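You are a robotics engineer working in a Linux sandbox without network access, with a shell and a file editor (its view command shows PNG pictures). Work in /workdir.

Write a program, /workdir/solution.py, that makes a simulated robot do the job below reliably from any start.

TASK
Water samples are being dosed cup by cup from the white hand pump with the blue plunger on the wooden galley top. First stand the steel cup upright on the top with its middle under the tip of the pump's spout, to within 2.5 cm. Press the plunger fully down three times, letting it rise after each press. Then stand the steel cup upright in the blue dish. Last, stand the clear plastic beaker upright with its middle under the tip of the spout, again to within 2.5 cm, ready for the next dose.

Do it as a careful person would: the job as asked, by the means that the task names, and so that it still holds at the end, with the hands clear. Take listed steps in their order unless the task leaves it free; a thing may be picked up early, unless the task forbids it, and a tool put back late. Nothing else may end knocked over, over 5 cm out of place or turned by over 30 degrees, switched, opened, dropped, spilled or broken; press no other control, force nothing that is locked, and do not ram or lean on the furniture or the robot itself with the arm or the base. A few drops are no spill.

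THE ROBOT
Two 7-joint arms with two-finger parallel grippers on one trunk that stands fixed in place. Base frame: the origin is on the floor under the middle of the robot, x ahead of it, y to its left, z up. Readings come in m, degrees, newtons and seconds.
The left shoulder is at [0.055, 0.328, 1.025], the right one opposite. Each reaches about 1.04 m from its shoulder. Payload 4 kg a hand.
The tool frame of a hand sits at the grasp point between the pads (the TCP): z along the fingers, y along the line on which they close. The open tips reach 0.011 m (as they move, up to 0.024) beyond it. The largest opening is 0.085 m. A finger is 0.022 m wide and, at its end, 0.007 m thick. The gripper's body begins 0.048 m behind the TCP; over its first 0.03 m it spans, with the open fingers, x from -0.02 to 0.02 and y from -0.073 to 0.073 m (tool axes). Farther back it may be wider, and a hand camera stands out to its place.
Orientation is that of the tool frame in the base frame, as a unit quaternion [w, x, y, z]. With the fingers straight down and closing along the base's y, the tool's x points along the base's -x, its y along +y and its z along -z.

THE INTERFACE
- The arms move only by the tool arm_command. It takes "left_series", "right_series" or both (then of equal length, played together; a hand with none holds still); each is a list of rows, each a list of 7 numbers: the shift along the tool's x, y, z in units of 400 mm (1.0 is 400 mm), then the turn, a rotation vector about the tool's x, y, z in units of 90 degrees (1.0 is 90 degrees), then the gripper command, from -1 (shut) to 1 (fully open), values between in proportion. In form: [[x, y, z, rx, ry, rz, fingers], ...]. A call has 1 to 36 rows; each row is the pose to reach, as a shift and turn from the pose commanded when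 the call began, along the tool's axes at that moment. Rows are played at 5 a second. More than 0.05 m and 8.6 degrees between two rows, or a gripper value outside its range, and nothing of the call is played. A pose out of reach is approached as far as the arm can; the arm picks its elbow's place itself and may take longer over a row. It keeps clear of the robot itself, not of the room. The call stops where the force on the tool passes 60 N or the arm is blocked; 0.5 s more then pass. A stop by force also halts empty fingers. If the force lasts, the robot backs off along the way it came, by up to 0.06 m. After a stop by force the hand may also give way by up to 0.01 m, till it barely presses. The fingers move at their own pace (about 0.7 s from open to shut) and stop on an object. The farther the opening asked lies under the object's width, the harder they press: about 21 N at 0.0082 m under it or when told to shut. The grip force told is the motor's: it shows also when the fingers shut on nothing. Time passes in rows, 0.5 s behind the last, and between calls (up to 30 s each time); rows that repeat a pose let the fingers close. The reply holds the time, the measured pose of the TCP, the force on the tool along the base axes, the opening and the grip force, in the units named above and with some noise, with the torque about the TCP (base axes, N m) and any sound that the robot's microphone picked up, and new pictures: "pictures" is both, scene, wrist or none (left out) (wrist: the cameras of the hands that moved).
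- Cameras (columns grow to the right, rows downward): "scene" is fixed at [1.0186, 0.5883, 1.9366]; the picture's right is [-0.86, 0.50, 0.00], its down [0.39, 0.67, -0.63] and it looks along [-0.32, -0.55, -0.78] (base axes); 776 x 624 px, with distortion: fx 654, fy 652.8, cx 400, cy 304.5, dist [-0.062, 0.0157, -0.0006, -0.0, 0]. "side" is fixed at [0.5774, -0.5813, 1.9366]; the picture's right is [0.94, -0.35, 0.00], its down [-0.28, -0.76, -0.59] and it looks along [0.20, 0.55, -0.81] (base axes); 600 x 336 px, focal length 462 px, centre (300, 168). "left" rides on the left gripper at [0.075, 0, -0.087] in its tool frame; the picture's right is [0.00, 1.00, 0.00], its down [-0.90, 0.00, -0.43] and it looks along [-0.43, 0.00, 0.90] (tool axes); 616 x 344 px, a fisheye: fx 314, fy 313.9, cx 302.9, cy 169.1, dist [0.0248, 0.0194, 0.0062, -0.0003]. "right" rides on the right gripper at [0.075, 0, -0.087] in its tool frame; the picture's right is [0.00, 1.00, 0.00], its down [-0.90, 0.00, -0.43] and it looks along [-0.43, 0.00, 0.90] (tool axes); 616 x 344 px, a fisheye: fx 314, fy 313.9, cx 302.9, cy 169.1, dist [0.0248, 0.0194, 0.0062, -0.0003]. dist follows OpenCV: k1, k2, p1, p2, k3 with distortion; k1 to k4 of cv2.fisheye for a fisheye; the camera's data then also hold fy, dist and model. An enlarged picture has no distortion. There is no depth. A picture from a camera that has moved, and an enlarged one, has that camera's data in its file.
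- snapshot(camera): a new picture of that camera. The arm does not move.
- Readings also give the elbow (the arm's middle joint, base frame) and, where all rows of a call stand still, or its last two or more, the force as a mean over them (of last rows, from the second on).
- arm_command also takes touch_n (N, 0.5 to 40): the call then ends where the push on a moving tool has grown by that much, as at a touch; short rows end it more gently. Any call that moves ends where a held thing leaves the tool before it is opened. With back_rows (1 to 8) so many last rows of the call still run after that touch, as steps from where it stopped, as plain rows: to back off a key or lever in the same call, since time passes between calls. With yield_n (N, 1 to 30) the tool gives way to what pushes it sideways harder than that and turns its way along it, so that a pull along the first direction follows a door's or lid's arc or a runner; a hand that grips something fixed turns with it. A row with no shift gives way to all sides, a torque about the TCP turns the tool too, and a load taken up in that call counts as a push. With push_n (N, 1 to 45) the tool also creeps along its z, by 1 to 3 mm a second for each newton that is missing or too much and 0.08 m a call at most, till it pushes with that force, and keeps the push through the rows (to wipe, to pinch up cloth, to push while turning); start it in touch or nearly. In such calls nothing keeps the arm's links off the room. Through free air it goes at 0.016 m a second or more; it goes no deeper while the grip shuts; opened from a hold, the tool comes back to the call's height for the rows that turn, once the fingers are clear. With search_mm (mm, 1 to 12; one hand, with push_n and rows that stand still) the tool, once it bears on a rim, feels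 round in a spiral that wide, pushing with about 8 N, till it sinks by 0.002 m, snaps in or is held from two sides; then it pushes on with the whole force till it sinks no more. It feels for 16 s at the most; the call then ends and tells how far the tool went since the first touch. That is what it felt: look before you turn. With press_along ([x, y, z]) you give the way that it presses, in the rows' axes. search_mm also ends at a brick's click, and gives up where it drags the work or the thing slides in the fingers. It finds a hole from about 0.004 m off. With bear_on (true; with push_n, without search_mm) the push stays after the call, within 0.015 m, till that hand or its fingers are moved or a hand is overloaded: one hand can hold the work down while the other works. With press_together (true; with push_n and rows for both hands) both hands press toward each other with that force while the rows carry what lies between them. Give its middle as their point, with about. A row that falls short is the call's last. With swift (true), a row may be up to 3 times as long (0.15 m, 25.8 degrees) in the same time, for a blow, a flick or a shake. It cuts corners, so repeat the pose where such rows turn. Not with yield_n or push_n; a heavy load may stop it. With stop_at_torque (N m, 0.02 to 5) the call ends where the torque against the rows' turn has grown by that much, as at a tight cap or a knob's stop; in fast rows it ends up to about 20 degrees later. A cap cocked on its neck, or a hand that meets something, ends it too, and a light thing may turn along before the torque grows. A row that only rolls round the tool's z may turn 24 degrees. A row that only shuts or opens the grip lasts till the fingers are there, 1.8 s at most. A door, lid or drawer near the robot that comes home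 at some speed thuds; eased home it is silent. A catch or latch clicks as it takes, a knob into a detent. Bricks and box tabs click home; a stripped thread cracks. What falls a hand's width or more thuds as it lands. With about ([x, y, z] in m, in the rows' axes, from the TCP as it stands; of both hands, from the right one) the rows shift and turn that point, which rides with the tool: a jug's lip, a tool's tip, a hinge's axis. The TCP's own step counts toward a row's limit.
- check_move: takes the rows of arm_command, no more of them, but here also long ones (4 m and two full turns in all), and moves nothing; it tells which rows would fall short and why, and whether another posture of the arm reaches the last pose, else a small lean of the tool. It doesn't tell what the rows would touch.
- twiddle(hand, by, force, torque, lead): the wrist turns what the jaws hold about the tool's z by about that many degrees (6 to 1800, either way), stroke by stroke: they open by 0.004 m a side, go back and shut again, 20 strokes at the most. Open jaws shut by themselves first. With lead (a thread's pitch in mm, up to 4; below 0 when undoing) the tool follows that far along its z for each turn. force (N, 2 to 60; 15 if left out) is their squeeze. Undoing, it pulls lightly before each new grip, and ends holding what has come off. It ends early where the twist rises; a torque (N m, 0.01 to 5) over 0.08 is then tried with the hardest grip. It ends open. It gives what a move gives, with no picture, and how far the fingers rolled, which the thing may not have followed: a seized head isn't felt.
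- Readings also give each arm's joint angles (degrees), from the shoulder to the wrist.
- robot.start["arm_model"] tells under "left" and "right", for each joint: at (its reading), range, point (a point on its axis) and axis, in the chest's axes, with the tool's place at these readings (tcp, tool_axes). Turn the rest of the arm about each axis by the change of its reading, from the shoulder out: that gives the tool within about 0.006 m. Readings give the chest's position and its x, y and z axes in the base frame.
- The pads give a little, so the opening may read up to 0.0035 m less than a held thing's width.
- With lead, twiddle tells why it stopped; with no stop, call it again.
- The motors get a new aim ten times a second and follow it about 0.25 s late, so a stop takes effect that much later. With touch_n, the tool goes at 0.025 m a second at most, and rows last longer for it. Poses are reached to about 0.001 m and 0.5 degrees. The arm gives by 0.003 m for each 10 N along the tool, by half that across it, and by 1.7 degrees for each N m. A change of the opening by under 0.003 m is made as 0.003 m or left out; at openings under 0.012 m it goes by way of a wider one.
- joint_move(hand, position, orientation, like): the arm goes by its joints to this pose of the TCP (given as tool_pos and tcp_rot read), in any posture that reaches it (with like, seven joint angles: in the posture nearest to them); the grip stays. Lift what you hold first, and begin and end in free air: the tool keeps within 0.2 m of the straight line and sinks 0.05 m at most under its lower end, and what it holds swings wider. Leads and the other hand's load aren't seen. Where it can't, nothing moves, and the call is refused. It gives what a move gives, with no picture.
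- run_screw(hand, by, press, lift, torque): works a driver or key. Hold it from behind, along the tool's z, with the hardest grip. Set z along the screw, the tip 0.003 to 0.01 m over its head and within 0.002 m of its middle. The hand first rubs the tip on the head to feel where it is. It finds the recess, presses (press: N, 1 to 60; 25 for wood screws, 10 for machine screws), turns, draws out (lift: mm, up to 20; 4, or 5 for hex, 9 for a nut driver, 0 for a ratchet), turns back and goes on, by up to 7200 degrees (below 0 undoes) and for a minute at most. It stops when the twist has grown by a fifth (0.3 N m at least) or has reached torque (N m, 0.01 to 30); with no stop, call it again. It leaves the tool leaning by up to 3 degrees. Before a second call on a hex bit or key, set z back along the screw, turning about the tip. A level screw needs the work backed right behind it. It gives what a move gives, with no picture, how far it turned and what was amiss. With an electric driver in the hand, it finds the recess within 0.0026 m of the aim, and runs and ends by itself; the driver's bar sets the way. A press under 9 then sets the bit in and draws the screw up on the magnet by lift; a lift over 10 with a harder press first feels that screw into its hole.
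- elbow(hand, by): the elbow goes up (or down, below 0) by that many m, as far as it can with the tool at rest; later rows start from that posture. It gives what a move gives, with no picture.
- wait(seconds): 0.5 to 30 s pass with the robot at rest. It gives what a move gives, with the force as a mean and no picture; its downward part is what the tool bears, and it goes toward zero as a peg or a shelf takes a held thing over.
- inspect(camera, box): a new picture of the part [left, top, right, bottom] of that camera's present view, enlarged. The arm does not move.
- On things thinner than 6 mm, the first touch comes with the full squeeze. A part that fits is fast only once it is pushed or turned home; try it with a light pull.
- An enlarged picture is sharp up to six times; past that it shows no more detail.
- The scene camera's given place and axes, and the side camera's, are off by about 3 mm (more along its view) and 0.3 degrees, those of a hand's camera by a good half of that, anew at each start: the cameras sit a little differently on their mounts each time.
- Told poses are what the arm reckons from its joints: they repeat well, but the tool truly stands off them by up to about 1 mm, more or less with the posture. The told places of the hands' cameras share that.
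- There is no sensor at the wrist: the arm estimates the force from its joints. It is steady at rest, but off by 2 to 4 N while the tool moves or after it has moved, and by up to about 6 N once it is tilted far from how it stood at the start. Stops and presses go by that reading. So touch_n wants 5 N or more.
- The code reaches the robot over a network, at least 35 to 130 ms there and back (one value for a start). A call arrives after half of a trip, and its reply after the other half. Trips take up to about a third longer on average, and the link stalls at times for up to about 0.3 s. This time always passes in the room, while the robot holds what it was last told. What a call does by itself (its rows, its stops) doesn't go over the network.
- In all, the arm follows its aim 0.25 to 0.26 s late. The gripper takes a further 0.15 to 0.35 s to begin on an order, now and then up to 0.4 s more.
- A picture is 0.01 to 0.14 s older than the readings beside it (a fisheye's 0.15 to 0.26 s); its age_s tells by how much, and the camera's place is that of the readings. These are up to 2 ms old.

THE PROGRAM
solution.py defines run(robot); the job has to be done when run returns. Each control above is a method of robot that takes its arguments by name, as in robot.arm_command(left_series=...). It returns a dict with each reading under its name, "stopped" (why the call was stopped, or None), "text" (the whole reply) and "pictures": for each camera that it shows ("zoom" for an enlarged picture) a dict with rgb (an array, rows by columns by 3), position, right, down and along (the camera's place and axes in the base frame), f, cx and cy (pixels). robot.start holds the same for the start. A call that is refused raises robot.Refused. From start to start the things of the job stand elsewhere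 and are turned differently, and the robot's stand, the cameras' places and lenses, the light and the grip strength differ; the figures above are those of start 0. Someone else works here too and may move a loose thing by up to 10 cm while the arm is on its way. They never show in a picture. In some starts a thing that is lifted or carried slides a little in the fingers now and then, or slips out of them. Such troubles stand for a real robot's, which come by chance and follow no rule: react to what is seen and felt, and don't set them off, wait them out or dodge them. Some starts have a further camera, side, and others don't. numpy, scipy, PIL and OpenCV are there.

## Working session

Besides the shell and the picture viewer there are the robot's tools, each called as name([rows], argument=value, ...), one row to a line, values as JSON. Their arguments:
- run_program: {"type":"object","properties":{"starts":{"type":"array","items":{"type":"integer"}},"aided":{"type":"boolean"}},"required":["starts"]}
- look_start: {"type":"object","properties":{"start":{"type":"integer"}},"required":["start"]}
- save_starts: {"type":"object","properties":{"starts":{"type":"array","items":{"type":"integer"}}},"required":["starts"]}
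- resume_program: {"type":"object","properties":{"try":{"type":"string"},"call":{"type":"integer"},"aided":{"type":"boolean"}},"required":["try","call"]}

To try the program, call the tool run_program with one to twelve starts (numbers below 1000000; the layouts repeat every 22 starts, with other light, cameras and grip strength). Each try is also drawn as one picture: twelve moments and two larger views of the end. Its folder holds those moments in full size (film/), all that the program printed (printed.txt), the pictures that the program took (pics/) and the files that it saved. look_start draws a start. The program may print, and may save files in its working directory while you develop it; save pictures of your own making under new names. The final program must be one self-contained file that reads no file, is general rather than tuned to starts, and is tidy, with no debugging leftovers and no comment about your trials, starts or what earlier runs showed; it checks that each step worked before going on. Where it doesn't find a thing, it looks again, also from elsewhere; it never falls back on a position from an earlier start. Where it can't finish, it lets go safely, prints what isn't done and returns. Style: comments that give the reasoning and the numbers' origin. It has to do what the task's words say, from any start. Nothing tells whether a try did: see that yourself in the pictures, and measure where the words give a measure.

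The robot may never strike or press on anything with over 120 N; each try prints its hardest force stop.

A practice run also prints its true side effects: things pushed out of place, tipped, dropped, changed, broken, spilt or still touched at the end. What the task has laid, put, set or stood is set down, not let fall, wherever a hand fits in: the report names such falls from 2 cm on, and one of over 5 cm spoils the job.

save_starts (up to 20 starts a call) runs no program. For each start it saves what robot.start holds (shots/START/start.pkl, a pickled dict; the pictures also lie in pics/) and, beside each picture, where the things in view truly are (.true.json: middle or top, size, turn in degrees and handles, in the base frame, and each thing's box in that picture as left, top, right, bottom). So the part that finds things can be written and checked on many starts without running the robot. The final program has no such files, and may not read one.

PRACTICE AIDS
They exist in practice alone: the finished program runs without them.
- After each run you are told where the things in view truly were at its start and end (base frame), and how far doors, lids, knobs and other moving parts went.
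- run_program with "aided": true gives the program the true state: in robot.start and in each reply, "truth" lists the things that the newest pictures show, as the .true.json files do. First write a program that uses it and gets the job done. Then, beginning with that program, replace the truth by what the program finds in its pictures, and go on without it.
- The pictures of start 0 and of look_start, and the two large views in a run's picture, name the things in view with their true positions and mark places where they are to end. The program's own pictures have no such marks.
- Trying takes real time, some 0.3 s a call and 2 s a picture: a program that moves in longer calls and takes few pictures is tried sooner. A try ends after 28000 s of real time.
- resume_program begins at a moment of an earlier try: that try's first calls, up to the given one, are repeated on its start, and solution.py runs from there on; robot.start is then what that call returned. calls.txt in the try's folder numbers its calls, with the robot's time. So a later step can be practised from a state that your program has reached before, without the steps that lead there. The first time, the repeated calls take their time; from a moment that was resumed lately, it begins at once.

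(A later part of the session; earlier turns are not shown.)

View /workdir/v/presses.png

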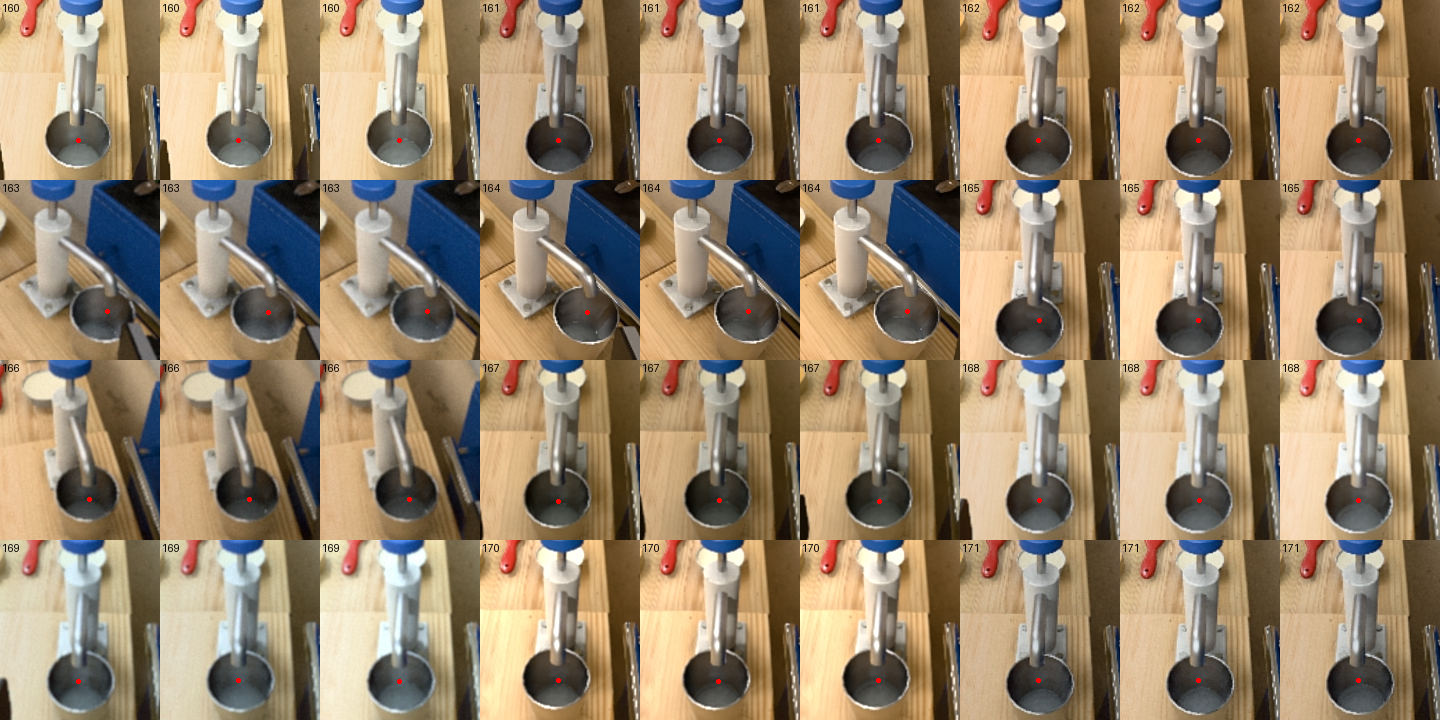

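View /workdir/runs/030_start168/film.png

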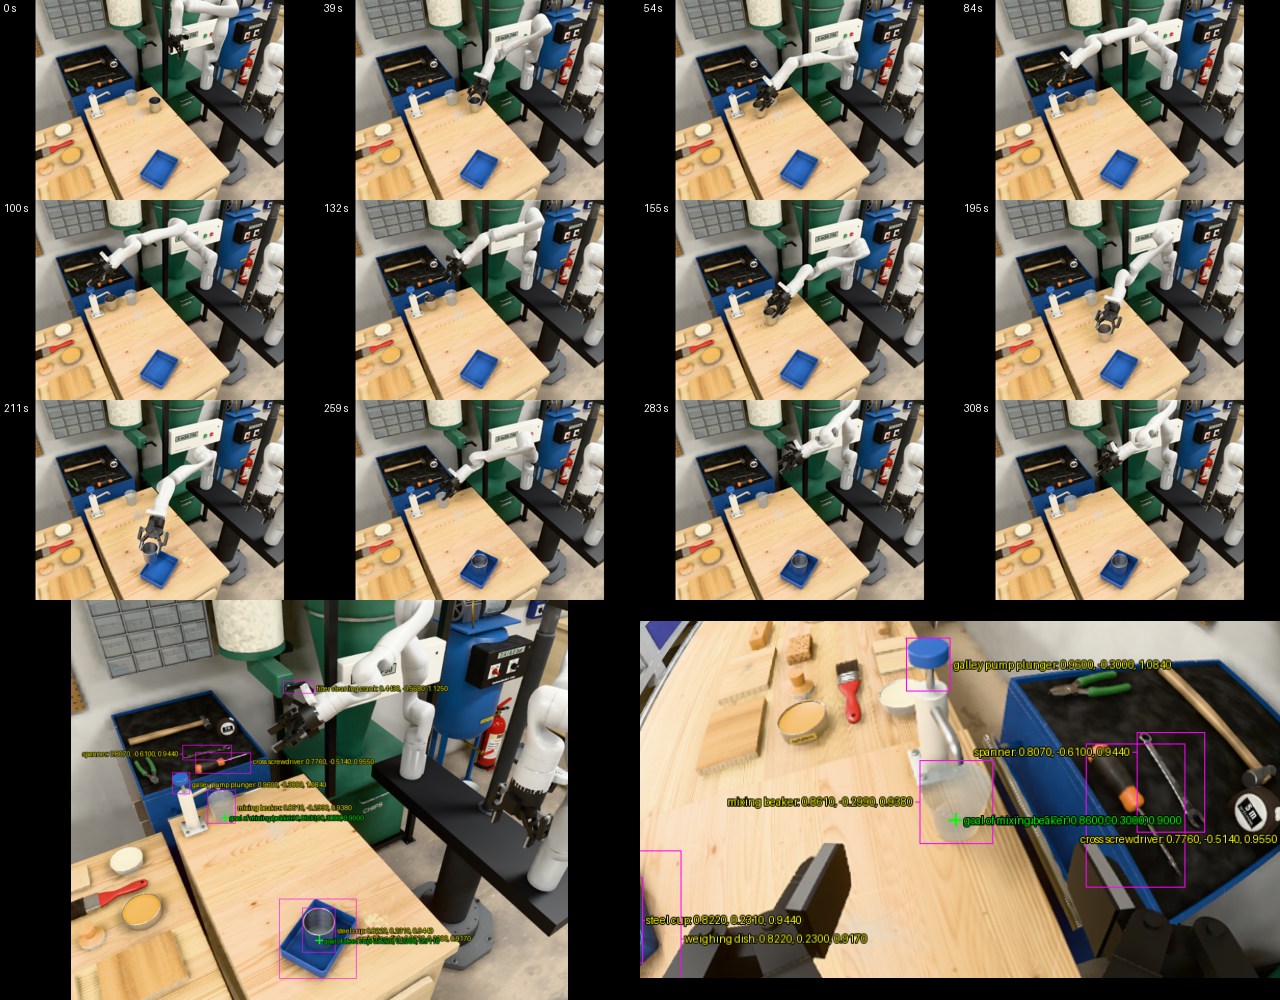

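run_program(starts=[4021,17388,52907,90314,133775,250062,377419,468230,581993,702148,845671,999004])

```text
start 4021: the program ran to its end; ended at 208 s after 173 calls; force stops 0; side effects: none; picture: runs/031_start4021/film.png
truly, at the start (base frame, m): steel cup middle [0.663, -0.052, 0.94], turned -157.0 degrees; galley top top [0.78, 0.02, 0.9], turned -90.0 degrees; galley pump plunger middle [0.96, -0.3, 1.084], slid to -0.0 (shut 0.0, open 0.03); weighing dish middle [0.788, 0.123, 0.917], turned -4.0 degrees; mixing beaker middle [0.711, -0.231, 0.938], turned 106.0 degrees; filter cleaning crank middle [0.443, -0.568, 1.125], turned to 0.0 degrees (shut 0.0, open 360.0)
truly, at the end (base frame, m): steel cup middle [0.789, 0.123, 0.944], turned -148.0 degrees; galley top top [0.78, 0.02, 0.9], turned -90.0 degrees; galley pump plunger middle [0.96, -0.3, 1.084], slid to -0.0 (shut 0.0, open 0.03); weighing dish middle [0.788, 0.123, 0.917], turned -4.0 degrees; mixing beaker middle [0.861, -0.297, 0.938], turned 90.0 degrees; cross screwdriver middle [0.776, -0.514, 0.955], turned -176.0 degrees; filter cleaning crank middle [0.443, -0.568, 1.125], turned to 0.0 degrees (shut 0.0, open 360.0); spanner middle [0.807, -0.61, 0.944], turned 175.0 degrees
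truly, parts that move: galley pump plunger slides from 0 (shut) to 30 (open) mm: -0 at the start, -0 to 30 on the way, -0 at the end; filter cleaning crank turns from 0 (shut) to 360 (open) degrees: 0 at the start, 0 to 0 on the way, 0 at the end; cutlery drawer slides from 0 (shut) to 320 (open) mm: 0 at the start, 0 to 0 on the way, 0 at the end; galley side flap turns from 0 (shut) to 90 (open) degrees: -0 at the start, -0 to -0 on the way, -0 at the end
Done: the dosed cup stands in the dish and the beaker under the spout.

start 17388: the program ran to its end; ended at 308 s after 272 calls; force stops 0; side effects: none; picture: runs/031_start17388/film.png
truly, at the start (base frame, m): steel cup middle [0.592, -0.01, 0.94], turned -36.0 degrees; galley top top [0.78, 0.02, 0.9], turned -90.0 degrees; galley pump plunger middle [0.96, -0.3, 1.084], slid to -0.0 (shut 0.0, open 0.03); weighing dish middle [0.732, 0.185, 0.917], turned -127.0 degrees; mixing beaker middle [0.789, -0.139, 0.938], turned 56.0 degrees; filter cleaning crank middle [0.443, -0.568, 1.125], turned to 0.0 degrees (shut 0.0, open 360.0); dust extractor start button middle [-0.02, -0.494, 1.11], slid to -0.0 (shut 0.0, open 0.005)
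truly, at the end (base frame, m): steel cup middle [0.733, 0.181, 0.944], turned -11.0 degrees; galley top top [0.78, 0.02, 0.9], turned -90.0 degrees; galley pump plunger middle [0.96, -0.3, 1.084], slid to -0.0 (shut 0.0, open 0.03); weighing dish middle [0.732, 0.185, 0.917], turned -127.0 degrees; mixing beaker middle [0.861, -0.3, 0.938], turned 54.0 degrees; cross screwdriver middle [0.776, -0.514, 0.955], turned -176.0 degrees; filter cleaning crank middle [0.443, -0.568, 1.125], turned to 0.0 degrees (shut 0.0, open 360.0); spanner middle [0.807, -0.61, 0.944], turned 175.0 degrees
truly, parts that move: galley pump plunger slides from 0 (shut) to 30 (open) mm: -0 at the start, -0 to 30 on the way, -0 at the end; filter cleaning crank turns from 0 (shut) to 360 (open) degrees: 0 at the start, 0 to 0 on the way, 0 at the end; dust extractor start button slides from 0 (shut) to 5 (open) mm: -0 at the start, -0 to -0 on the way, -0 at the end; cutlery drawer slides from 0 (shut) to 320 (open) mm: 0 at the start, 0 to 0 on the way, 0 at the end; galley side flap turns from 0 (shut) to 90 (open) degrees: -0 at the start, -0 to -0 on the way, -0 at the end
Planning anew: the steel cup has slid in the fingers.
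Planning anew: the steel cup has slid in the fingers.
Planning anew: the clear beaker isn't to be seen from here.
Done: the dosed cup stands in the dish and the beaker under the spout.

start 52907: the program ran to its end; ended at 220 s after 185 calls; force stops 0; side effects: none; picture: runs/031_start52907/film.png
truly, at the start (base frame, m): steel cup middle [0.665, -0.017, 0.94], turned -91.0 degrees; galley top top [0.78, 0.02, 0.9], turned -90.0 degrees; galley pump plunger middle [0.96, -0.3, 1.084], slid to -0.0 (shut 0.0, open 0.03); weighing dish middle [0.844, 0.204, 0.917], turned -38.0 degrees; mixing beaker middle [0.784, -0.037, 0.938], turned -102.0 degrees; filter cleaning crank middle [0.443, -0.568, 1.125], turned to 0.0 degrees (shut 0.0, open 360.0); dust extractor start button middle [-0.02, -0.494, 1.11], slid to -0.0 (shut 0.0, open 0.005)
truly, at the end (base frame, m): steel cup middle [0.845, 0.207, 0.944], turned -74.0 degrees; galley top top [0.78, 0.02, 0.9], turned -90.0 degrees; galley pump plunger middle [0.96, -0.3, 1.084], slid to -0.0 (shut 0.0, open 0.03); weighing dish middle [0.844, 0.204, 0.917], turned -38.0 degrees; mixing beaker middle [0.86, -0.302, 0.938], turned -131.0 degrees; cross screwdriver middle [0.776, -0.514, 0.955], turned -176.0 degrees; filter cleaning crank middle [0.443, -0.568, 1.125], turned to 0.0 degrees (shut 0.0, open 360.0); spanner middle [0.807, -0.61, 0.944], turned 175.0 degrees; tape measure middle [0.696, -0.692, 0.973], turned 175.0 degrees
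truly, parts that move: galley pump plunger slides from 0 (shut) to 30 (open) mm: -0 at the start, -0 to 30 on the way, -0 at the end; filter cleaning crank turns from 0 (shut) to 360 (open) degrees: 0 at the start, 0 to 0 on the way, 0 at the end; dust extractor start button slides from 0 (shut) to 5 (open) mm: -0 at the start, -0 to -0 on the way, -0 at the end; cutlery drawer slides from 0 (shut) to 320 (open) mm: 0 at the start, 0 to 0 on the way, 0 at the end; galley side flap turns from 0 (shut) to 90 (open) degrees: -0 at the start, -0 to -0 on the way, -0 at the end
Done: the dosed cup stands in the dish and the beaker under the spout.

start 90314: the program ran to its end; ended at 217 s after 195 calls; force stops 0; side effects: none; picture: runs/031_start90314/film.png
truly, at the start (base frame, m): steel cup middle [0.916, 0.032, 0.94], turned -96.0 degrees; galley top top [0.78, 0.02, 0.9], turned -90.0 degrees; galley pump plunger middle [0.96, -0.3, 1.084], slid to -0.0 (shut 0.0, open 0.03); weighing dish middle [0.831, 0.244, 0.917], turned -59.0 degrees; mixing beaker middle [0.613, -0.128, 0.938], turned 41.0 degrees; filter cleaning crank middle [0.443, -0.568, 1.125], turned to 0.0 degrees (shut 0.0, open 360.0); dust extractor start button middle [-0.02, -0.494, 1.11], slid to -0.0 (shut 0.0, open 0.005)
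truly, at the end (base frame, m): steel cup middle [0.833, 0.246, 0.944], turned -92.0 degrees; galley top top [0.78, 0.02, 0.9], turned -90.0 degrees; galley pump plunger middle [0.96, -0.3, 1.084], slid to -0.0 (shut 0.0, open 0.03); weighing dish middle [0.831, 0.244, 0.917], turned -59.0 degrees; mixing beaker middle [0.862, -0.299, 0.938], turned 12.0 degrees; cross screwdriver middle [0.776, -0.514, 0.955], turned -176.0 degrees; filter cleaning crank middle [0.443, -0.568, 1.125], turned to 0.0 degrees (shut 0.0, open 360.0); spanner middle [0.807, -0.61, 0.944], turned 175.0 degrees
truly, parts that move: galley pump plunger slides from 0 (shut) to 30 (open) mm: -0 at the start, -0 to 30 on the way, -0 at the end; filter cleaning crank turns from 0 (shut) to 360 (open) degrees: 0 at the start, 0 to 0 on the way, 0 at the end; dust extractor start button slides from 0 (shut) to 5 (open) mm: -0 at the start, -0 to -0 on the way, -0 at the end; cutlery drawer slides from 0 (shut) to 320 (open) mm: 0 at the start, 0 to 0 on the way, 0 at the end; galley side flap turns from 0 (shut) to 90 (open) degrees: -0 at the start, -0 to -0 on the way, -0 at the end
Done: the dosed cup stands in the dish and the beaker under the spout.

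start 133775: the program ran to its end; ended at 267 s after 238 calls; force stops 0; side effects: none; picture: runs/031_start133775/film.png
truly, at the start (base frame, m): steel cup middle [0.683, -0.179, 0.94], turned 175.0 degrees; galley top top [0.78, 0.02, 0.9], turned -90.0 degrees; galley pump plunger middle [0.96, -0.3, 1.084], slid to -0.0 (shut 0.0, open 0.03); weighing dish middle [0.827, 0.151, 0.917], turned -157.0 degrees; mixing beaker middle [0.587, -0.29, 0.938], turned -161.0 degrees; filter cleaning crank middle [0.443, -0.568, 1.125], turned to 0.0 degrees (shut 0.0, open 360.0); dust extractor start button middle [-0.02, -0.494, 1.11], slid to -0.0 (shut 0.0, open 0.005)
truly, at the end (base frame, m): steel cup middle [0.83, 0.15, 0.944], turned -159.0 degrees; galley top top [0.78, 0.02, 0.9], turned -90.0 degrees; galley pump plunger middle [0.96, -0.3, 1.084], slid to -0.0 (shut 0.0, open 0.03); weighing dish middle [0.827, 0.151, 0.917], turned -157.0 degrees; mixing beaker middle [0.862, -0.298, 0.938], turned -153.0 degrees; cross screwdriver middle [0.776, -0.514, 0.955], turned -176.0 degrees; filter cleaning crank middle [0.443, -0.568, 1.125], turned to 0.0 degrees (shut 0.0, open 360.0); spanner middle [0.807, -0.61, 0.944], turned 175.0 degrees
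truly, parts that move: galley pump plunger slides from 0 (shut) to 30 (open) mm: -0 at the start, -0 to 30 on the way, -0 at the end; filter cleaning crank turns from 0 (shut) to 360 (open) degrees: 0 at the start, 0 to 0 on the way, 0 at the end; dust extractor start button slides from 0 (shut) to 5 (open) mm: -0 at the start, -0 to -0 on the way, -0 at the end; cutlery drawer slides from 0 (shut) to 320 (open) mm: 0 at the start, 0 to 0 on the way, 0 at the end; galley side flap turns from 0 (shut) to 90 (open) degrees: -0 at the start, -0 to -0 on the way, -0 at the end
Done: the dosed cup stands in the dish and the beaker under the spout.

start 250062: the program ran to its end; ended at 301 s after 255 calls; force stops 0; side effects: none; picture: runs/031_start250062/film.png
truly, at the start (base frame, m): steel cup middle [0.52, 0.573, 0.94], turned 55.0 degrees; galley top top [0.537, 0.566, 0.9], turned -45.0 degrees; galley pump plunger middle [0.891, 0.467, 1.084], slid to -0.0 (shut 0.0, open 0.03); weighing dish middle [0.533, 0.772, 0.917], turned -118.0 degrees; mixing beaker middle [0.597, 0.286, 0.938], turned 143.0 degrees; filter cleaning crank middle [0.715, -0.088, 1.125], turned to 0.0 degrees (shut 0.0, open 360.0)
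truly, at the end (base frame, m): steel cup middle [0.532, 0.777, 0.944], turned 81.0 degrees; galley top top [0.537, 0.566, 0.9], turned -45.0 degrees; galley pump plunger middle [0.891, 0.467, 1.084], slid to -0.0 (shut 0.0, open 0.03); weighing dish middle [0.533, 0.772, 0.917], turned -118.0 degrees; mixing beaker middle [0.822, 0.397, 0.938], turned 142.0 degrees; cross screwdriver middle [0.913, 0.185, 0.955], turned -131.0 degrees; filter cleaning crank middle [0.715, -0.088, 1.125], turned to 0.0 degrees (shut 0.0, open 360.0)
truly, parts that move: galley pump plunger slides from 0 (shut) to 30 (open) mm: -0 at the start, -0 to 30 on the way, -0 at the end; filter cleaning crank turns from 0 (shut) to 360 (open) degrees: 0 at the start, 0 to 0 on the way, 0 at the end; cutlery drawer slides from 0 (shut) to 320 (open) mm: 0 at the start, 0 to 0 on the way, 0 at the end
Planning anew: the steel cup has slid in the fingers.
Planning anew: the clear beaker has slid in the fingers.
Done: the dosed cup stands in the dish and the beaker under the spout.

start 377419: the program ran to its end; ended at 242 s after 207 calls; force stops 0; side effects: none; picture: runs/031_start377419/film.png
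truly, at the start (base frame, m): steel cup middle [0.498, 0.423, 0.94], turned 129.0 degrees; galley top top [0.537, 0.566, 0.9], turned -45.0 degrees; galley pump plunger middle [0.891, 0.467, 1.084], slid to -0.0 (shut 0.0, open 0.03); weighing dish middle [0.428, 0.838, 0.917], turned 93.0 degrees; mixing beaker middle [0.672, 0.327, 0.938], turned -65.0 degrees; dust extractor start button middle [0.335, -0.363, 1.11], slid to -0.0 (shut 0.0, open 0.005); dust extractor stop button middle [0.289, -0.409, 1.11], slid to -0.0 (shut 0.0, open 0.005); filter cleaning crank middle [0.715, -0.088, 1.125], turned to 0.0 degrees (shut 0.0, open 360.0)
truly, at the end (base frame, m): steel cup middle [0.424, 0.84, 0.944], turned 177.0 degrees; galley top top [0.537, 0.566, 0.9], turned -45.0 degrees; galley pump plunger middle [0.891, 0.467, 1.084], slid to -0.0 (shut 0.0, open 0.03); weighing dish middle [0.428, 0.838, 0.917], turned 93.0 degrees; mixing beaker middle [0.822, 0.396, 0.938], turned -59.0 degrees; dust extractor start button middle [0.335, -0.363, 1.11], slid to -0.0 (shut 0.0, open 0.005); dust extractor stop button middle [0.289, -0.409, 1.11], slid to -0.0 (shut 0.0, open 0.005); cross screwdriver middle [0.913, 0.185, 0.955], turned -131.0 degrees; filter cleaning crank middle [0.715, -0.088, 1.125], turned to 0.0 degrees (shut 0.0, open 360.0)
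truly, parts that move: galley pump plunger slides from 0 (shut) to 30 (open) mm: -0 at the start, -0 to 30 on the way, -0 at the end; dust extractor start button slides from 0 (shut) to 5 (open) mm: -0 at the start, -0 to -0 on the way, -0 at the end; dust extractor stop button slides from 0 (shut) to 5 (open) mm: -0 at the start, -0 to -0 on the way, -0 at the end; filter cleaning crank turns from 0 (shut) to 360 (open) degrees: 0 at the start, 0 to 0 on the way, 0 at the end; cutlery drawer slides from 0 (shut) to 320 (open) mm: 0 at the start, 0 to 0 on the way, 0 at the end; galley side flap turns from 0 (shut) to 90 (open) degrees: -0 at the start, -0 to -0 on the way, -0 at the end
Done: the dosed cup stands in the dish and the beaker under the spout.

start 468230: the program ran to its end; ended at 234 s after 195 calls; force stops 0; side effects: none; picture: runs/031_start468230/film.png
truly, at the start (base frame, m): steel cup middle [0.916, 0.032, 0.94], turned -96.0 degrees; galley top top [0.78, 0.02, 0.9], turned -90.0 degrees; galley pump plunger middle [0.96, -0.3, 1.084], slid to -0.0 (shut 0.0, open 0.03); weighing dish middle [0.831, 0.244, 0.917], turned -59.0 degrees; mixing beaker middle [0.613, -0.128, 0.938], turned 41.0 degrees; filter cleaning crank middle [0.443, -0.568, 1.125], turned to 0.0 degrees (shut 0.0, open 360.0); dust extractor start button middle [-0.02, -0.494, 1.11], slid to -0.0 (shut 0.0, open 0.005)
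truly, at the end (base frame, m): steel cup middle [0.833, 0.245, 0.944], turned -82.0 degrees; galley top top [0.78, 0.02, 0.9], turned -90.0 degrees; galley pump plunger middle [0.96, -0.3, 1.084], slid to -0.0 (shut 0.0, open 0.03); weighing dish middle [0.831, 0.244, 0.917], turned -59.0 degrees; mixing beaker middle [0.862, -0.301, 0.938], turned 13.0 degrees; cross screwdriver middle [0.776, -0.514, 0.955], turned -176.0 degrees; filter cleaning crank middle [0.443, -0.568, 1.125], turned to 0.0 degrees (shut 0.0, open 360.0); spanner middle [0.807, -0.61, 0.944], turned 175.0 degrees
truly, parts that move: galley pump plunger slides from 0 (shut) to 30 (open) mm: -0 at the start, -0 to 30 on the way, -0 at the end; filter cleaning crank turns from 0 (shut) to 360 (open) degrees: 0 at the start, 0 to 0 on the way, 0 at the end; dust extractor start button slides from 0 (shut) to 5 (open) mm: -0 at the start, -0 to -0 on the way, -0 at the end; cutlery drawer slides from 0 (shut) to 320 (open) mm: 0 at the start, 0 to 0 on the way, 0 at the end; galley side flap turns from 0 (shut) to 90 (open) degrees: -0 at the start, -0 to -0 on the way, -0 at the end
Done: the dosed cup stands in the dish and the beaker under the spout.

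start 581993: the program ran to its end; ended at 214 s after 178 calls; force stops 0; side effects: none; picture: runs/031_start581993/film.png
truly, at the start (base frame, m): steel cup middle [0.724, 0.036, 0.94], turned 20.0 degrees; galley top top [0.78, 0.02, 0.9], turned -90.0 degrees; galley pump plunger middle [0.96, -0.3, 1.084], slid to -0.0 (shut 0.0, open 0.03); weighing dish middle [0.926, -0.034, 0.917], turned -94.0 degrees; mixing beaker middle [0.751, -0.306, 0.938], turned 175.0 degrees; filter cleaning crank middle [0.443, -0.568, 1.125], turned to 0.0 degrees (shut 0.0, open 360.0); dust extractor start button middle [-0.02, -0.494, 1.11], slid to -0.0 (shut 0.0, open 0.005)
truly, at the end (base frame, m): steel cup middle [0.925, -0.03, 0.944], turned -2.0 degrees; galley top top [0.78, 0.02, 0.9], turned -90.0 degrees; galley pump plunger middle [0.96, -0.3, 1.084], slid to -0.0 (shut 0.0, open 0.03); weighing dish middle [0.926, -0.034, 0.917], turned -94.0 degrees; mixing beaker middle [0.863, -0.301, 0.938], turned 175.0 degrees; cross screwdriver middle [0.776, -0.514, 0.955], turned -176.0 degrees; filter cleaning crank middle [0.443, -0.568, 1.125], turned to 0.0 degrees (shut 0.0, open 360.0); spanner middle [0.807, -0.61, 0.944], turned 175.0 degrees
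truly, parts that move: galley pump plunger slides from 0 (shut) to 30 (open) mm: -0 at the start, -0 to 30 on the way, -0 at the end; filter cleaning crank turns from 0 (shut) to 360 (open) degrees: 0 at the start, 0 to 0 on the way, 0 at the end; dust extractor start button slides from 0 (shut) to 5 (open) mm: -0 at the start, -0 to -0 on the way, -0 at the end; cutlery drawer slides from 0 (shut) to 320 (open) mm: 0 at the start, 0 to 0 on the way, 0 at the end
Done: the dosed cup stands in the dish and the beaker under the spout.

start 702148: the program ran to its end; ended at 228 s after 191 calls; force stops 0; side effects: none; picture: runs/031_start702148/film.png
truly, at the start (base frame, m): steel cup middle [0.836, -0.1, 0.94], turned 141.0 degrees; galley top top [0.78, 0.02, 0.9], turned -90.0 degrees; galley pump plunger middle [0.96, -0.3, 1.084], slid to -0.0 (shut 0.0, open 0.03); weighing dish middle [0.88, 0.071, 0.917], turned -147.0 degrees; mixing beaker middle [0.585, -0.304, 0.938], turned -8.0 degrees; filter cleaning crank middle [0.443, -0.568, 1.125], turned to 0.0 degrees (shut 0.0, open 360.0); dust extractor start button middle [-0.02, -0.494, 1.11], slid to -0.0 (shut 0.0, open 0.005)
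truly, at the end (base frame, m): steel cup middle [0.881, 0.067, 0.944], turned 157.0 degrees; galley top top [0.78, 0.02, 0.9], turned -90.0 degrees; galley pump plunger middle [0.96, -0.3, 1.084], slid to -0.0 (shut 0.0, open 0.03); weighing dish middle [0.88, 0.071, 0.917], turned -147.0 degrees; mixing beaker middle [0.863, -0.299, 0.938], turned 2.0 degrees; cross screwdriver middle [0.776, -0.514, 0.955], turned -176.0 degrees; filter cleaning crank middle [0.443, -0.568, 1.125], turned to 0.0 degrees (shut 0.0, open 360.0); spanner middle [0.807, -0.61, 0.944], turned 175.0 degrees
truly, parts that move: galley pump plunger slides from 0 (shut) to 30 (open) mm: -0 at the start, -0 to 30 on the way, -0 at the end; filter cleaning crank turns from 0 (shut) to 360 (open) degrees: 0 at the start, 0 to 0 on the way, 0 at the end; dust extractor start button slides from 0 (shut) to 5 (open) mm: -0 at the start, -0 to -0 on the way, -0 at the end; cutlery drawer slides from 0 (shut) to 320 (open) mm: 0 at the start, 0 to 0 on the way, 0 at the end
Done: the dosed cup stands in the dish and the beaker under the spout.

start 845671: the program ran to its end; ended at 240 s after 196 calls; force stops 0; side effects: none; picture: runs/031_start845671/film.png
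truly, at the start (base frame, m): steel cup middle [0.779, 0.064, 0.94], turned 89.0 degrees; galley top top [0.78, 0.02, 0.9], turned -90.0 degrees; galley pump plunger middle [0.96, -0.3, 1.084], slid to -0.0 (shut 0.0, open 0.03); weighing dish middle [0.719, 0.23, 0.917], turned 87.0 degrees; mixing beaker middle [0.697, -0.122, 0.938], turned -24.0 degrees; filter cleaning crank middle [0.443, -0.568, 1.125], turned to 0.0 degrees (shut 0.0, open 360.0)
truly, at the end (base frame, m): steel cup middle [0.723, 0.232, 0.944], turned 82.0 degrees; galley top top [0.78, 0.02, 0.9], turned -90.0 degrees; galley pump plunger middle [0.96, -0.3, 1.084], slid to -0.0 (shut 0.0, open 0.03); weighing dish middle [0.719, 0.23, 0.917], turned 87.0 degrees; mixing beaker middle [0.862, -0.302, 0.938], turned -49.0 degrees; cross screwdriver middle [0.776, -0.514, 0.955], turned -176.0 degrees; filter cleaning crank middle [0.443, -0.568, 1.125], turned to 0.0 degrees (shut 0.0, open 360.0); spanner middle [0.807, -0.61, 0.944], turned 175.0 degrees; tape measure middle [0.696, -0.692, 0.973], turned 175.0 degrees
truly, parts that move: galley pump plunger slides from 0 (shut) to 30 (open) mm: -0 at the start, -0 to 30 on the way, -0 at the end; filter cleaning crank turns from 0 (shut) to 360 (open) degrees: 0 at the start, 0 to 0 on the way, 0 at the end; cutlery drawer slides from 0 (shut) to 320 (open) mm: 0 at the start, 0 to 0 on the way, 0 at the end; galley side flap turns from 0 (shut) to 90 (open) degrees: -0 at the start, -0 to -0 on the way, -0 at the end
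Done: the dosed cup stands in the dish and the beaker under the spout.

start 999004: the program ran to its end; ended at 288 s after 244 calls; force stops 0; side effects: none; picture: runs/031_start999004/film.png
truly, at the start (base frame, m): steel cup middle [0.675, -0.092, 0.94], turned 121.0 degrees; galley top top [0.78, 0.02, 0.9], turned -90.0 degrees; galley pump plunger middle [0.96, -0.3, 1.084], slid to -0.0 (shut 0.0, open 0.03); weighing dish middle [0.943, 0.074, 0.917], turned 30.0 degrees; mixing beaker middle [0.749, -0.314, 0.938], turned 81.0 degrees; filter cleaning crank middle [0.443, -0.568, 1.125], turned to 0.0 degrees (shut 0.0, open 360.0)
truly, at the end (base frame, m): steel cup middle [0.943, 0.079, 0.944], turned 119.0 degrees; galley top top [0.78, 0.02, 0.9], turned -90.0 degrees; galley pump plunger middle [0.96, -0.3, 1.084], slid to -0.0 (shut 0.0, open 0.03); weighing dish middle [0.943, 0.074, 0.917], turned 30.0 degrees; mixing beaker middle [0.865, -0.302, 0.938], turned 97.0 degrees; cross screwdriver middle [0.776, -0.514, 0.955], turned -176.0 degrees; filter cleaning crank middle [0.443, -0.568, 1.125], turned to 0.0 degrees (shut 0.0, open 360.0)
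truly, parts that move: galley pump plunger slides from 0 (shut) to 30 (open) mm: -0 at the start, -0 to 30 on the way, -0 at the end; filter cleaning crank turns from 0 (shut) to 360 (open) degrees: 0 at the start, 0 to 0 on the way, 0 at the end; cutlery drawer slides from 0 (shut) to 320 (open) mm: 0 at the start, 0 to 0 on the way, 0 at the end
Planning anew: the clear beaker has slid in the fingers.
Done: the dosed cup stands in the dish and the beaker under the spout.
```

```bash
cd /workdir && python presses.py 'runs/031_*'; grep -h -v ^Done runs/0{29,30,31}_*/printed.txt | sort | uniq -c; grep -l -E "slid|left the tool|slipped" runs/0{29,30,31}_*/printed.txt | wc -l; cmp solution.py runs/031_start4021/solution.py && echo same
```

```text
133775 visits over the plunger 3 cup off the tip (mm, evidence) [(3, 0.86), (2, 0.86), (3, 0.85)]
17388 visits over the plunger 3 cup off the tip (mm, evidence) [(3, 0.8), (3, 0.8), (3, 0.78)]
250062 visits over the plunger 3 cup off the tip (mm, evidence) [(7, 0.84), (7, 0.86), (6, 0.84)]
377419 visits over the plunger 3 cup off the tip (mm, evidence) [(8, 0.77), (9, 0.82), (9, 0.76)]
4021 visits over the plunger 3 cup off the tip (mm, evidence) [(8, 0.78), (8, 0.8), (8, 0.79)]
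468230 visits over the plunger 3 cup off the tip (mm, evidence) [(3, 0.87), (3, 0.85), (3, 0.88)]
52907 visits over the plunger 3 cup off the tip (mm, evidence) [(2, 0.83), (1, 0.82), (1, 0.82)]
581993 visits over the plunger 3 cup off the tip (mm, evidence) [(6, 0.84), (6, 0.85), (6, 0.84)]
702148 visits over the plunger 3 cup off the tip (mm, evidence) [(4, 0.89), (4, 0.89), (3, 0.89)]
845671 visits over the plunger 3 cup off the tip (mm, evidence) [(9, 0.83), (9, 0.84), (9, 0.82)]
90314 visits over the plunger 3 cup off the tip (mm, evidence) [(4, 0.85), (4, 0.85), (4, 0.87)]
999004 visits over the plunger 3 cup off the tip (mm, evidence) [(4, 0.86), (4, 0.86), (4, 0.83)]
      1 Planning anew: stopped in row 9 (left hand): the held thing left the tool; the commanded pose is now the measured one.
      3 Planning anew: the clear beaker has slid in the fingers.
      1 Planning anew: the clear beaker isn't to be seen from here.
     10 Planning anew: the steel cup has slid in the fingers.
9
same
```

View /workdir/v/presses.png

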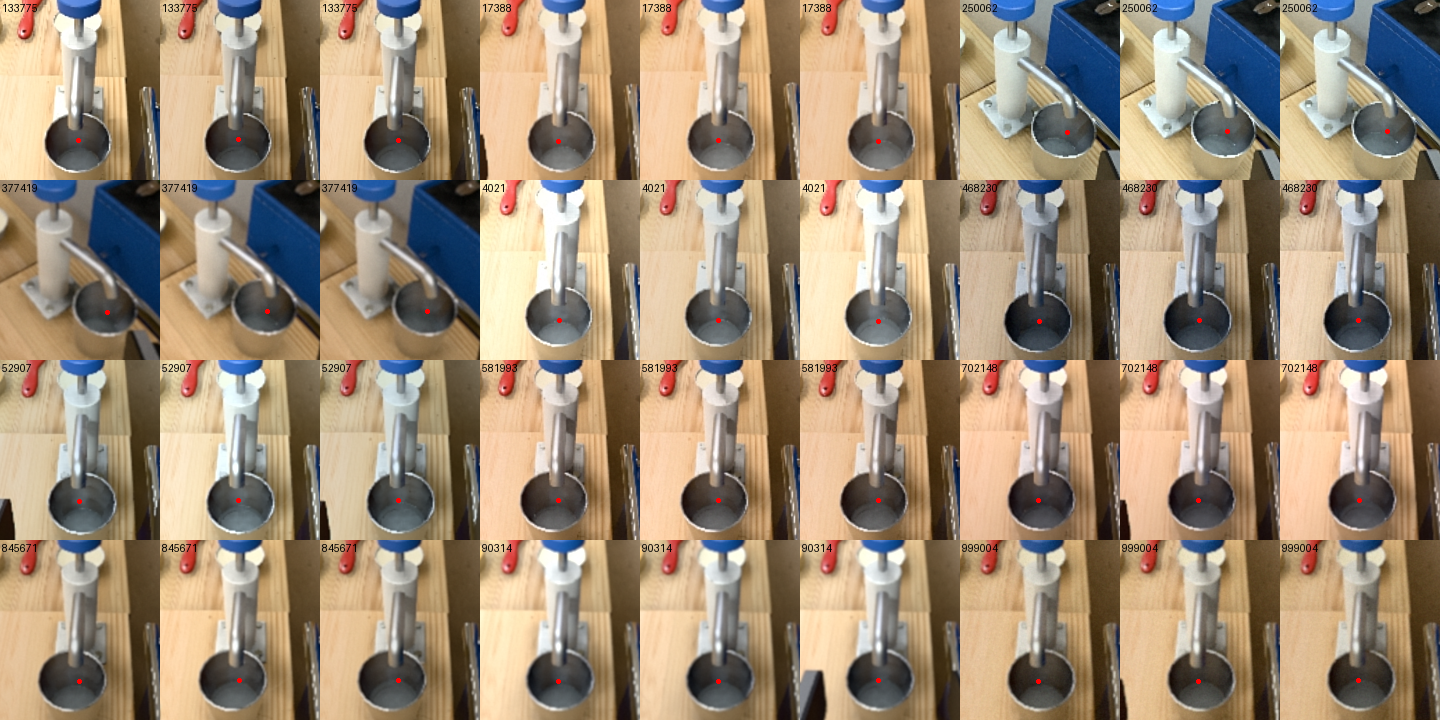

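```bash
cd /workdir && python - <<'E'
import glob,json,numpy as np
from PIL import Image, ImageDraw
d='runs/029_start156'
times={int(l.split()[0]):l.split()[1] for l in open(d+'/calls.txt') if l.split() and l.split()[0].isdigit()}
fs=sorted(glob.glob(d+'/pics/*_left.json'))
tiles=[]
for f in fs:
    n=int(f.split('/')[-1][:3]); j=json.load(open(f))
    if 100<n<200:
        im=Image.open(f[:-4]+'png').convert('RGB').resize((308,172))
        ImageDraw.Draw(im).text((3,3),f"{n} t{times.get(n)} z{j['position'][2]:.3f}",fill=(0,0,255))
        tiles.append(np.array(im))
while len(tiles)%5: tiles.append(np.zeros_like(tiles[0]))
Image.fromarray(np.vstack([np.hstack(tiles[i:i+5]) for i in range(0,len(tiles),5)])).save('v/slip156.png')
E
```

```text
(no output)
```

View /workdir/v/slip156.png

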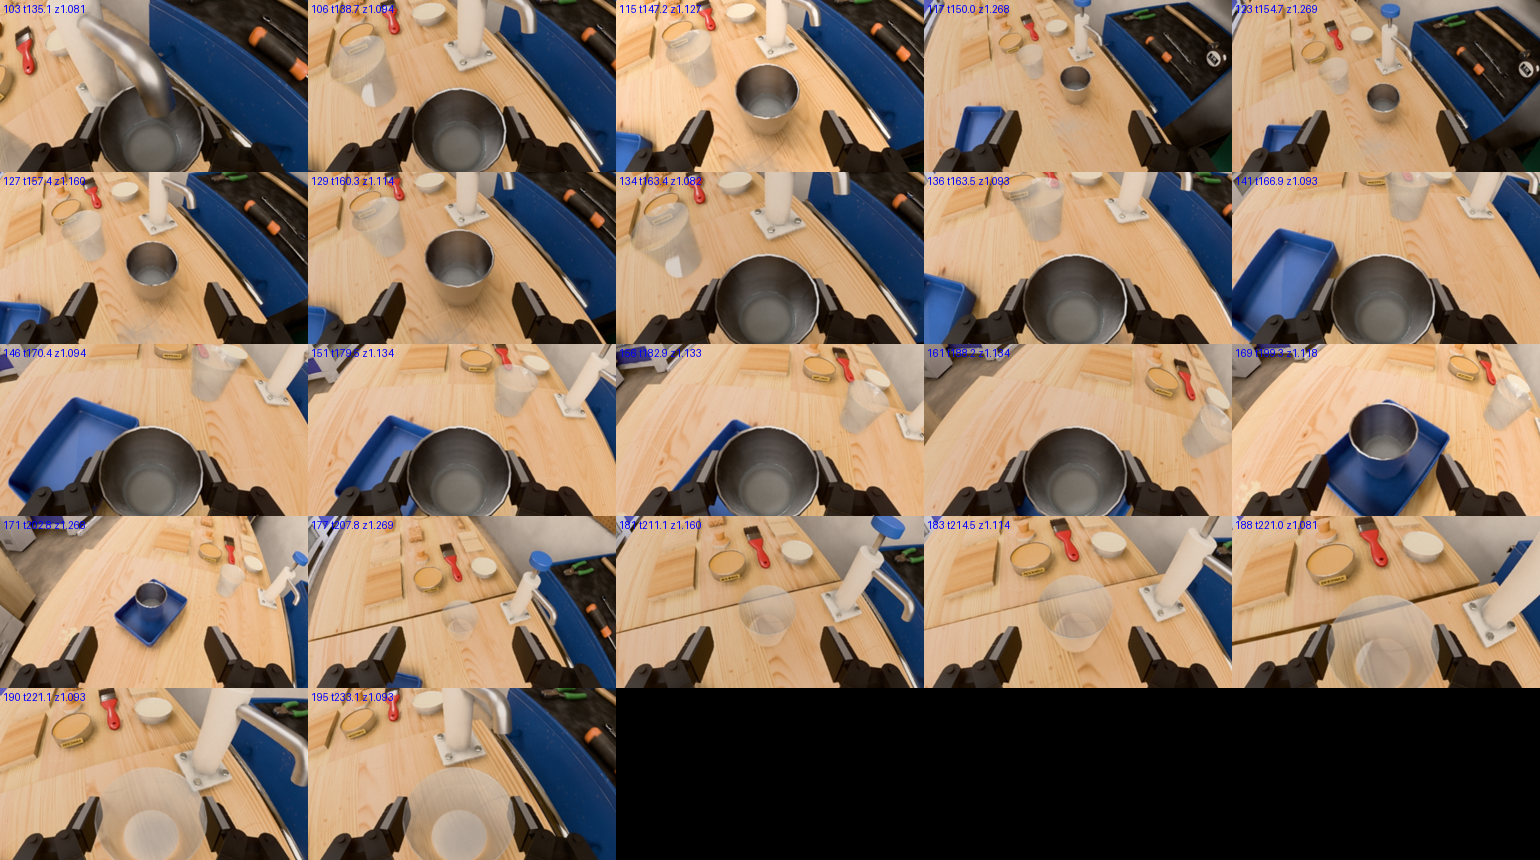

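```bash
cd /workdir && python - <<'E'
import glob,json,numpy as np
from PIL import Image, ImageDraw
d='runs/029_start156'
fs=sorted(glob.glob(d+'/pics/*_left.json'))
tiles=[]
for f in fs:
    n=int(f.split('/')[-1][:3]); j=json.load(open(f))
    if 187<n:
        im=Image.open(f[:-4]+'png').convert('RGB').resize((370,206))
        ImageDraw.Draw(im).text((3,3),f"{n} z{j['position'][2]:.3f}",fill=(0,0,255))
        tiles.append(np.array(im))
while len(tiles)%4: tiles.append(np.zeros_like(tiles[0]))
Image.fromarray(np.vstack([np.hstack(tiles[i:i+4]) for i in range(0,len(tiles),4)])).save('v/slip156.png')
E
sed -n 192,225p runs/029_start156/calls.txt | tr '\n' ';'
```

```text
192 226.4 s joint_move;193 228.6 s joint_move;194 230.8 s joint_move;195 233.1 s joint_move;196 235.6 s joint_move;197 236.4 s arm_command;198 236.4 s snapshot;199 236.4 s snapshot;200 236.5 s snapshot;201 239.2 s arm_command;202 239.2 s snapshot;203 241.2 s arm_command;204 241.2 s snapshot;205 244.5 s arm_command;206 246.3 s arm_command;207 247.5 s arm_command;208 247.5 s snapshot;209 249.4 s arm_command;210 249.4 s snapshot;211 249.5 s snapshot;212 249.5 s snapshot;213 250.7 s wait;214 252.6 s arm_command;215 254.2 s arm_command;216 256.5 s arm_command;217 256.6 s snapshot;218 259.7 s arm_command;219 259.7 s snapshot;220 259.8 s snapshot;221 259.8 s snapshot;
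```

View /workdir/v/slip156.png

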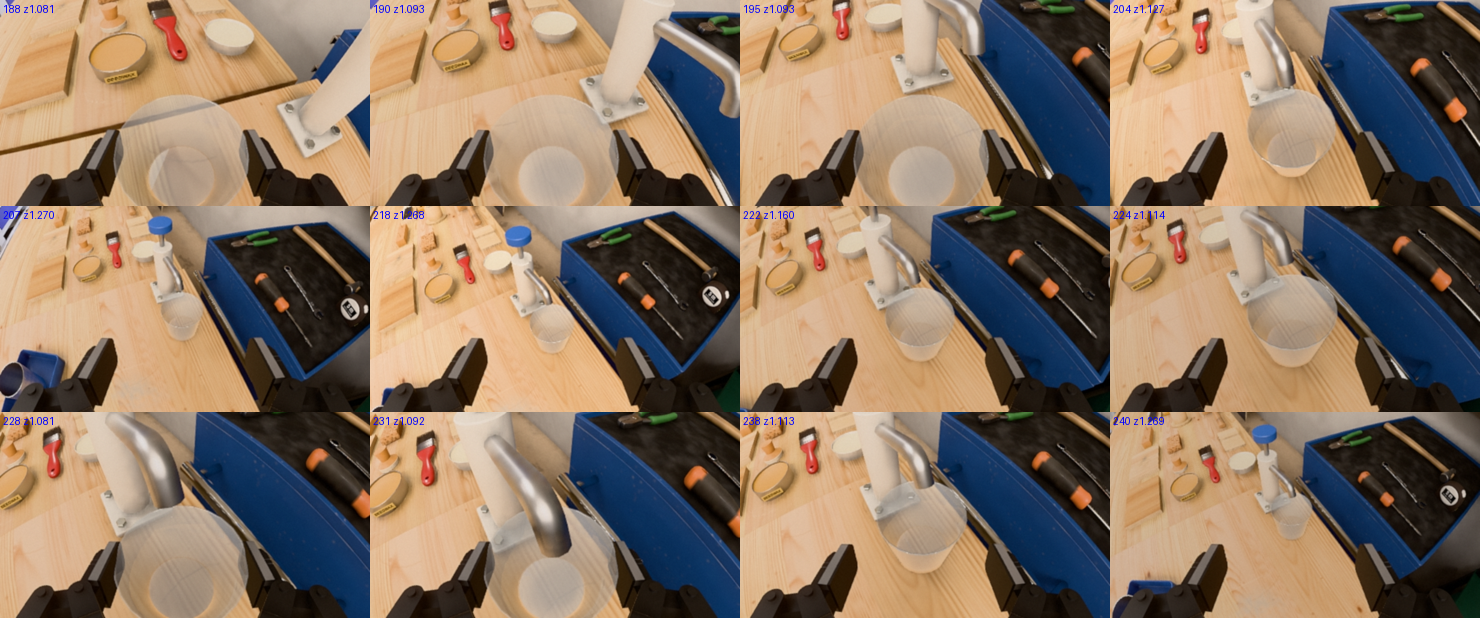

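```bash
cd /workdir && for d in runs/029_start148 runs/030_start160 runs/031_start999004; do cmp solution.py $d/solution.py && echo "same as $d"; done; grep -n -E "open\(|pickle|truth|import |print\(" solution.py; awk 'length>100' solution.py | wc -l
```

```text
same as runs/029_start148
same as runs/030_start160
same as runs/031_start999004
11:import contextlib
12:import itertools
13:from dataclasses import dataclass
15:import cv2
16:import numpy as np
17:from scipy.spatial.transform import Rotation
1277:                print(f"Planning anew: {upset}.")
1525:        print(f"Stopping: {reason}.")
1530:    print(f"Not done: {'; '.join(undone)}." if undone else
0
```

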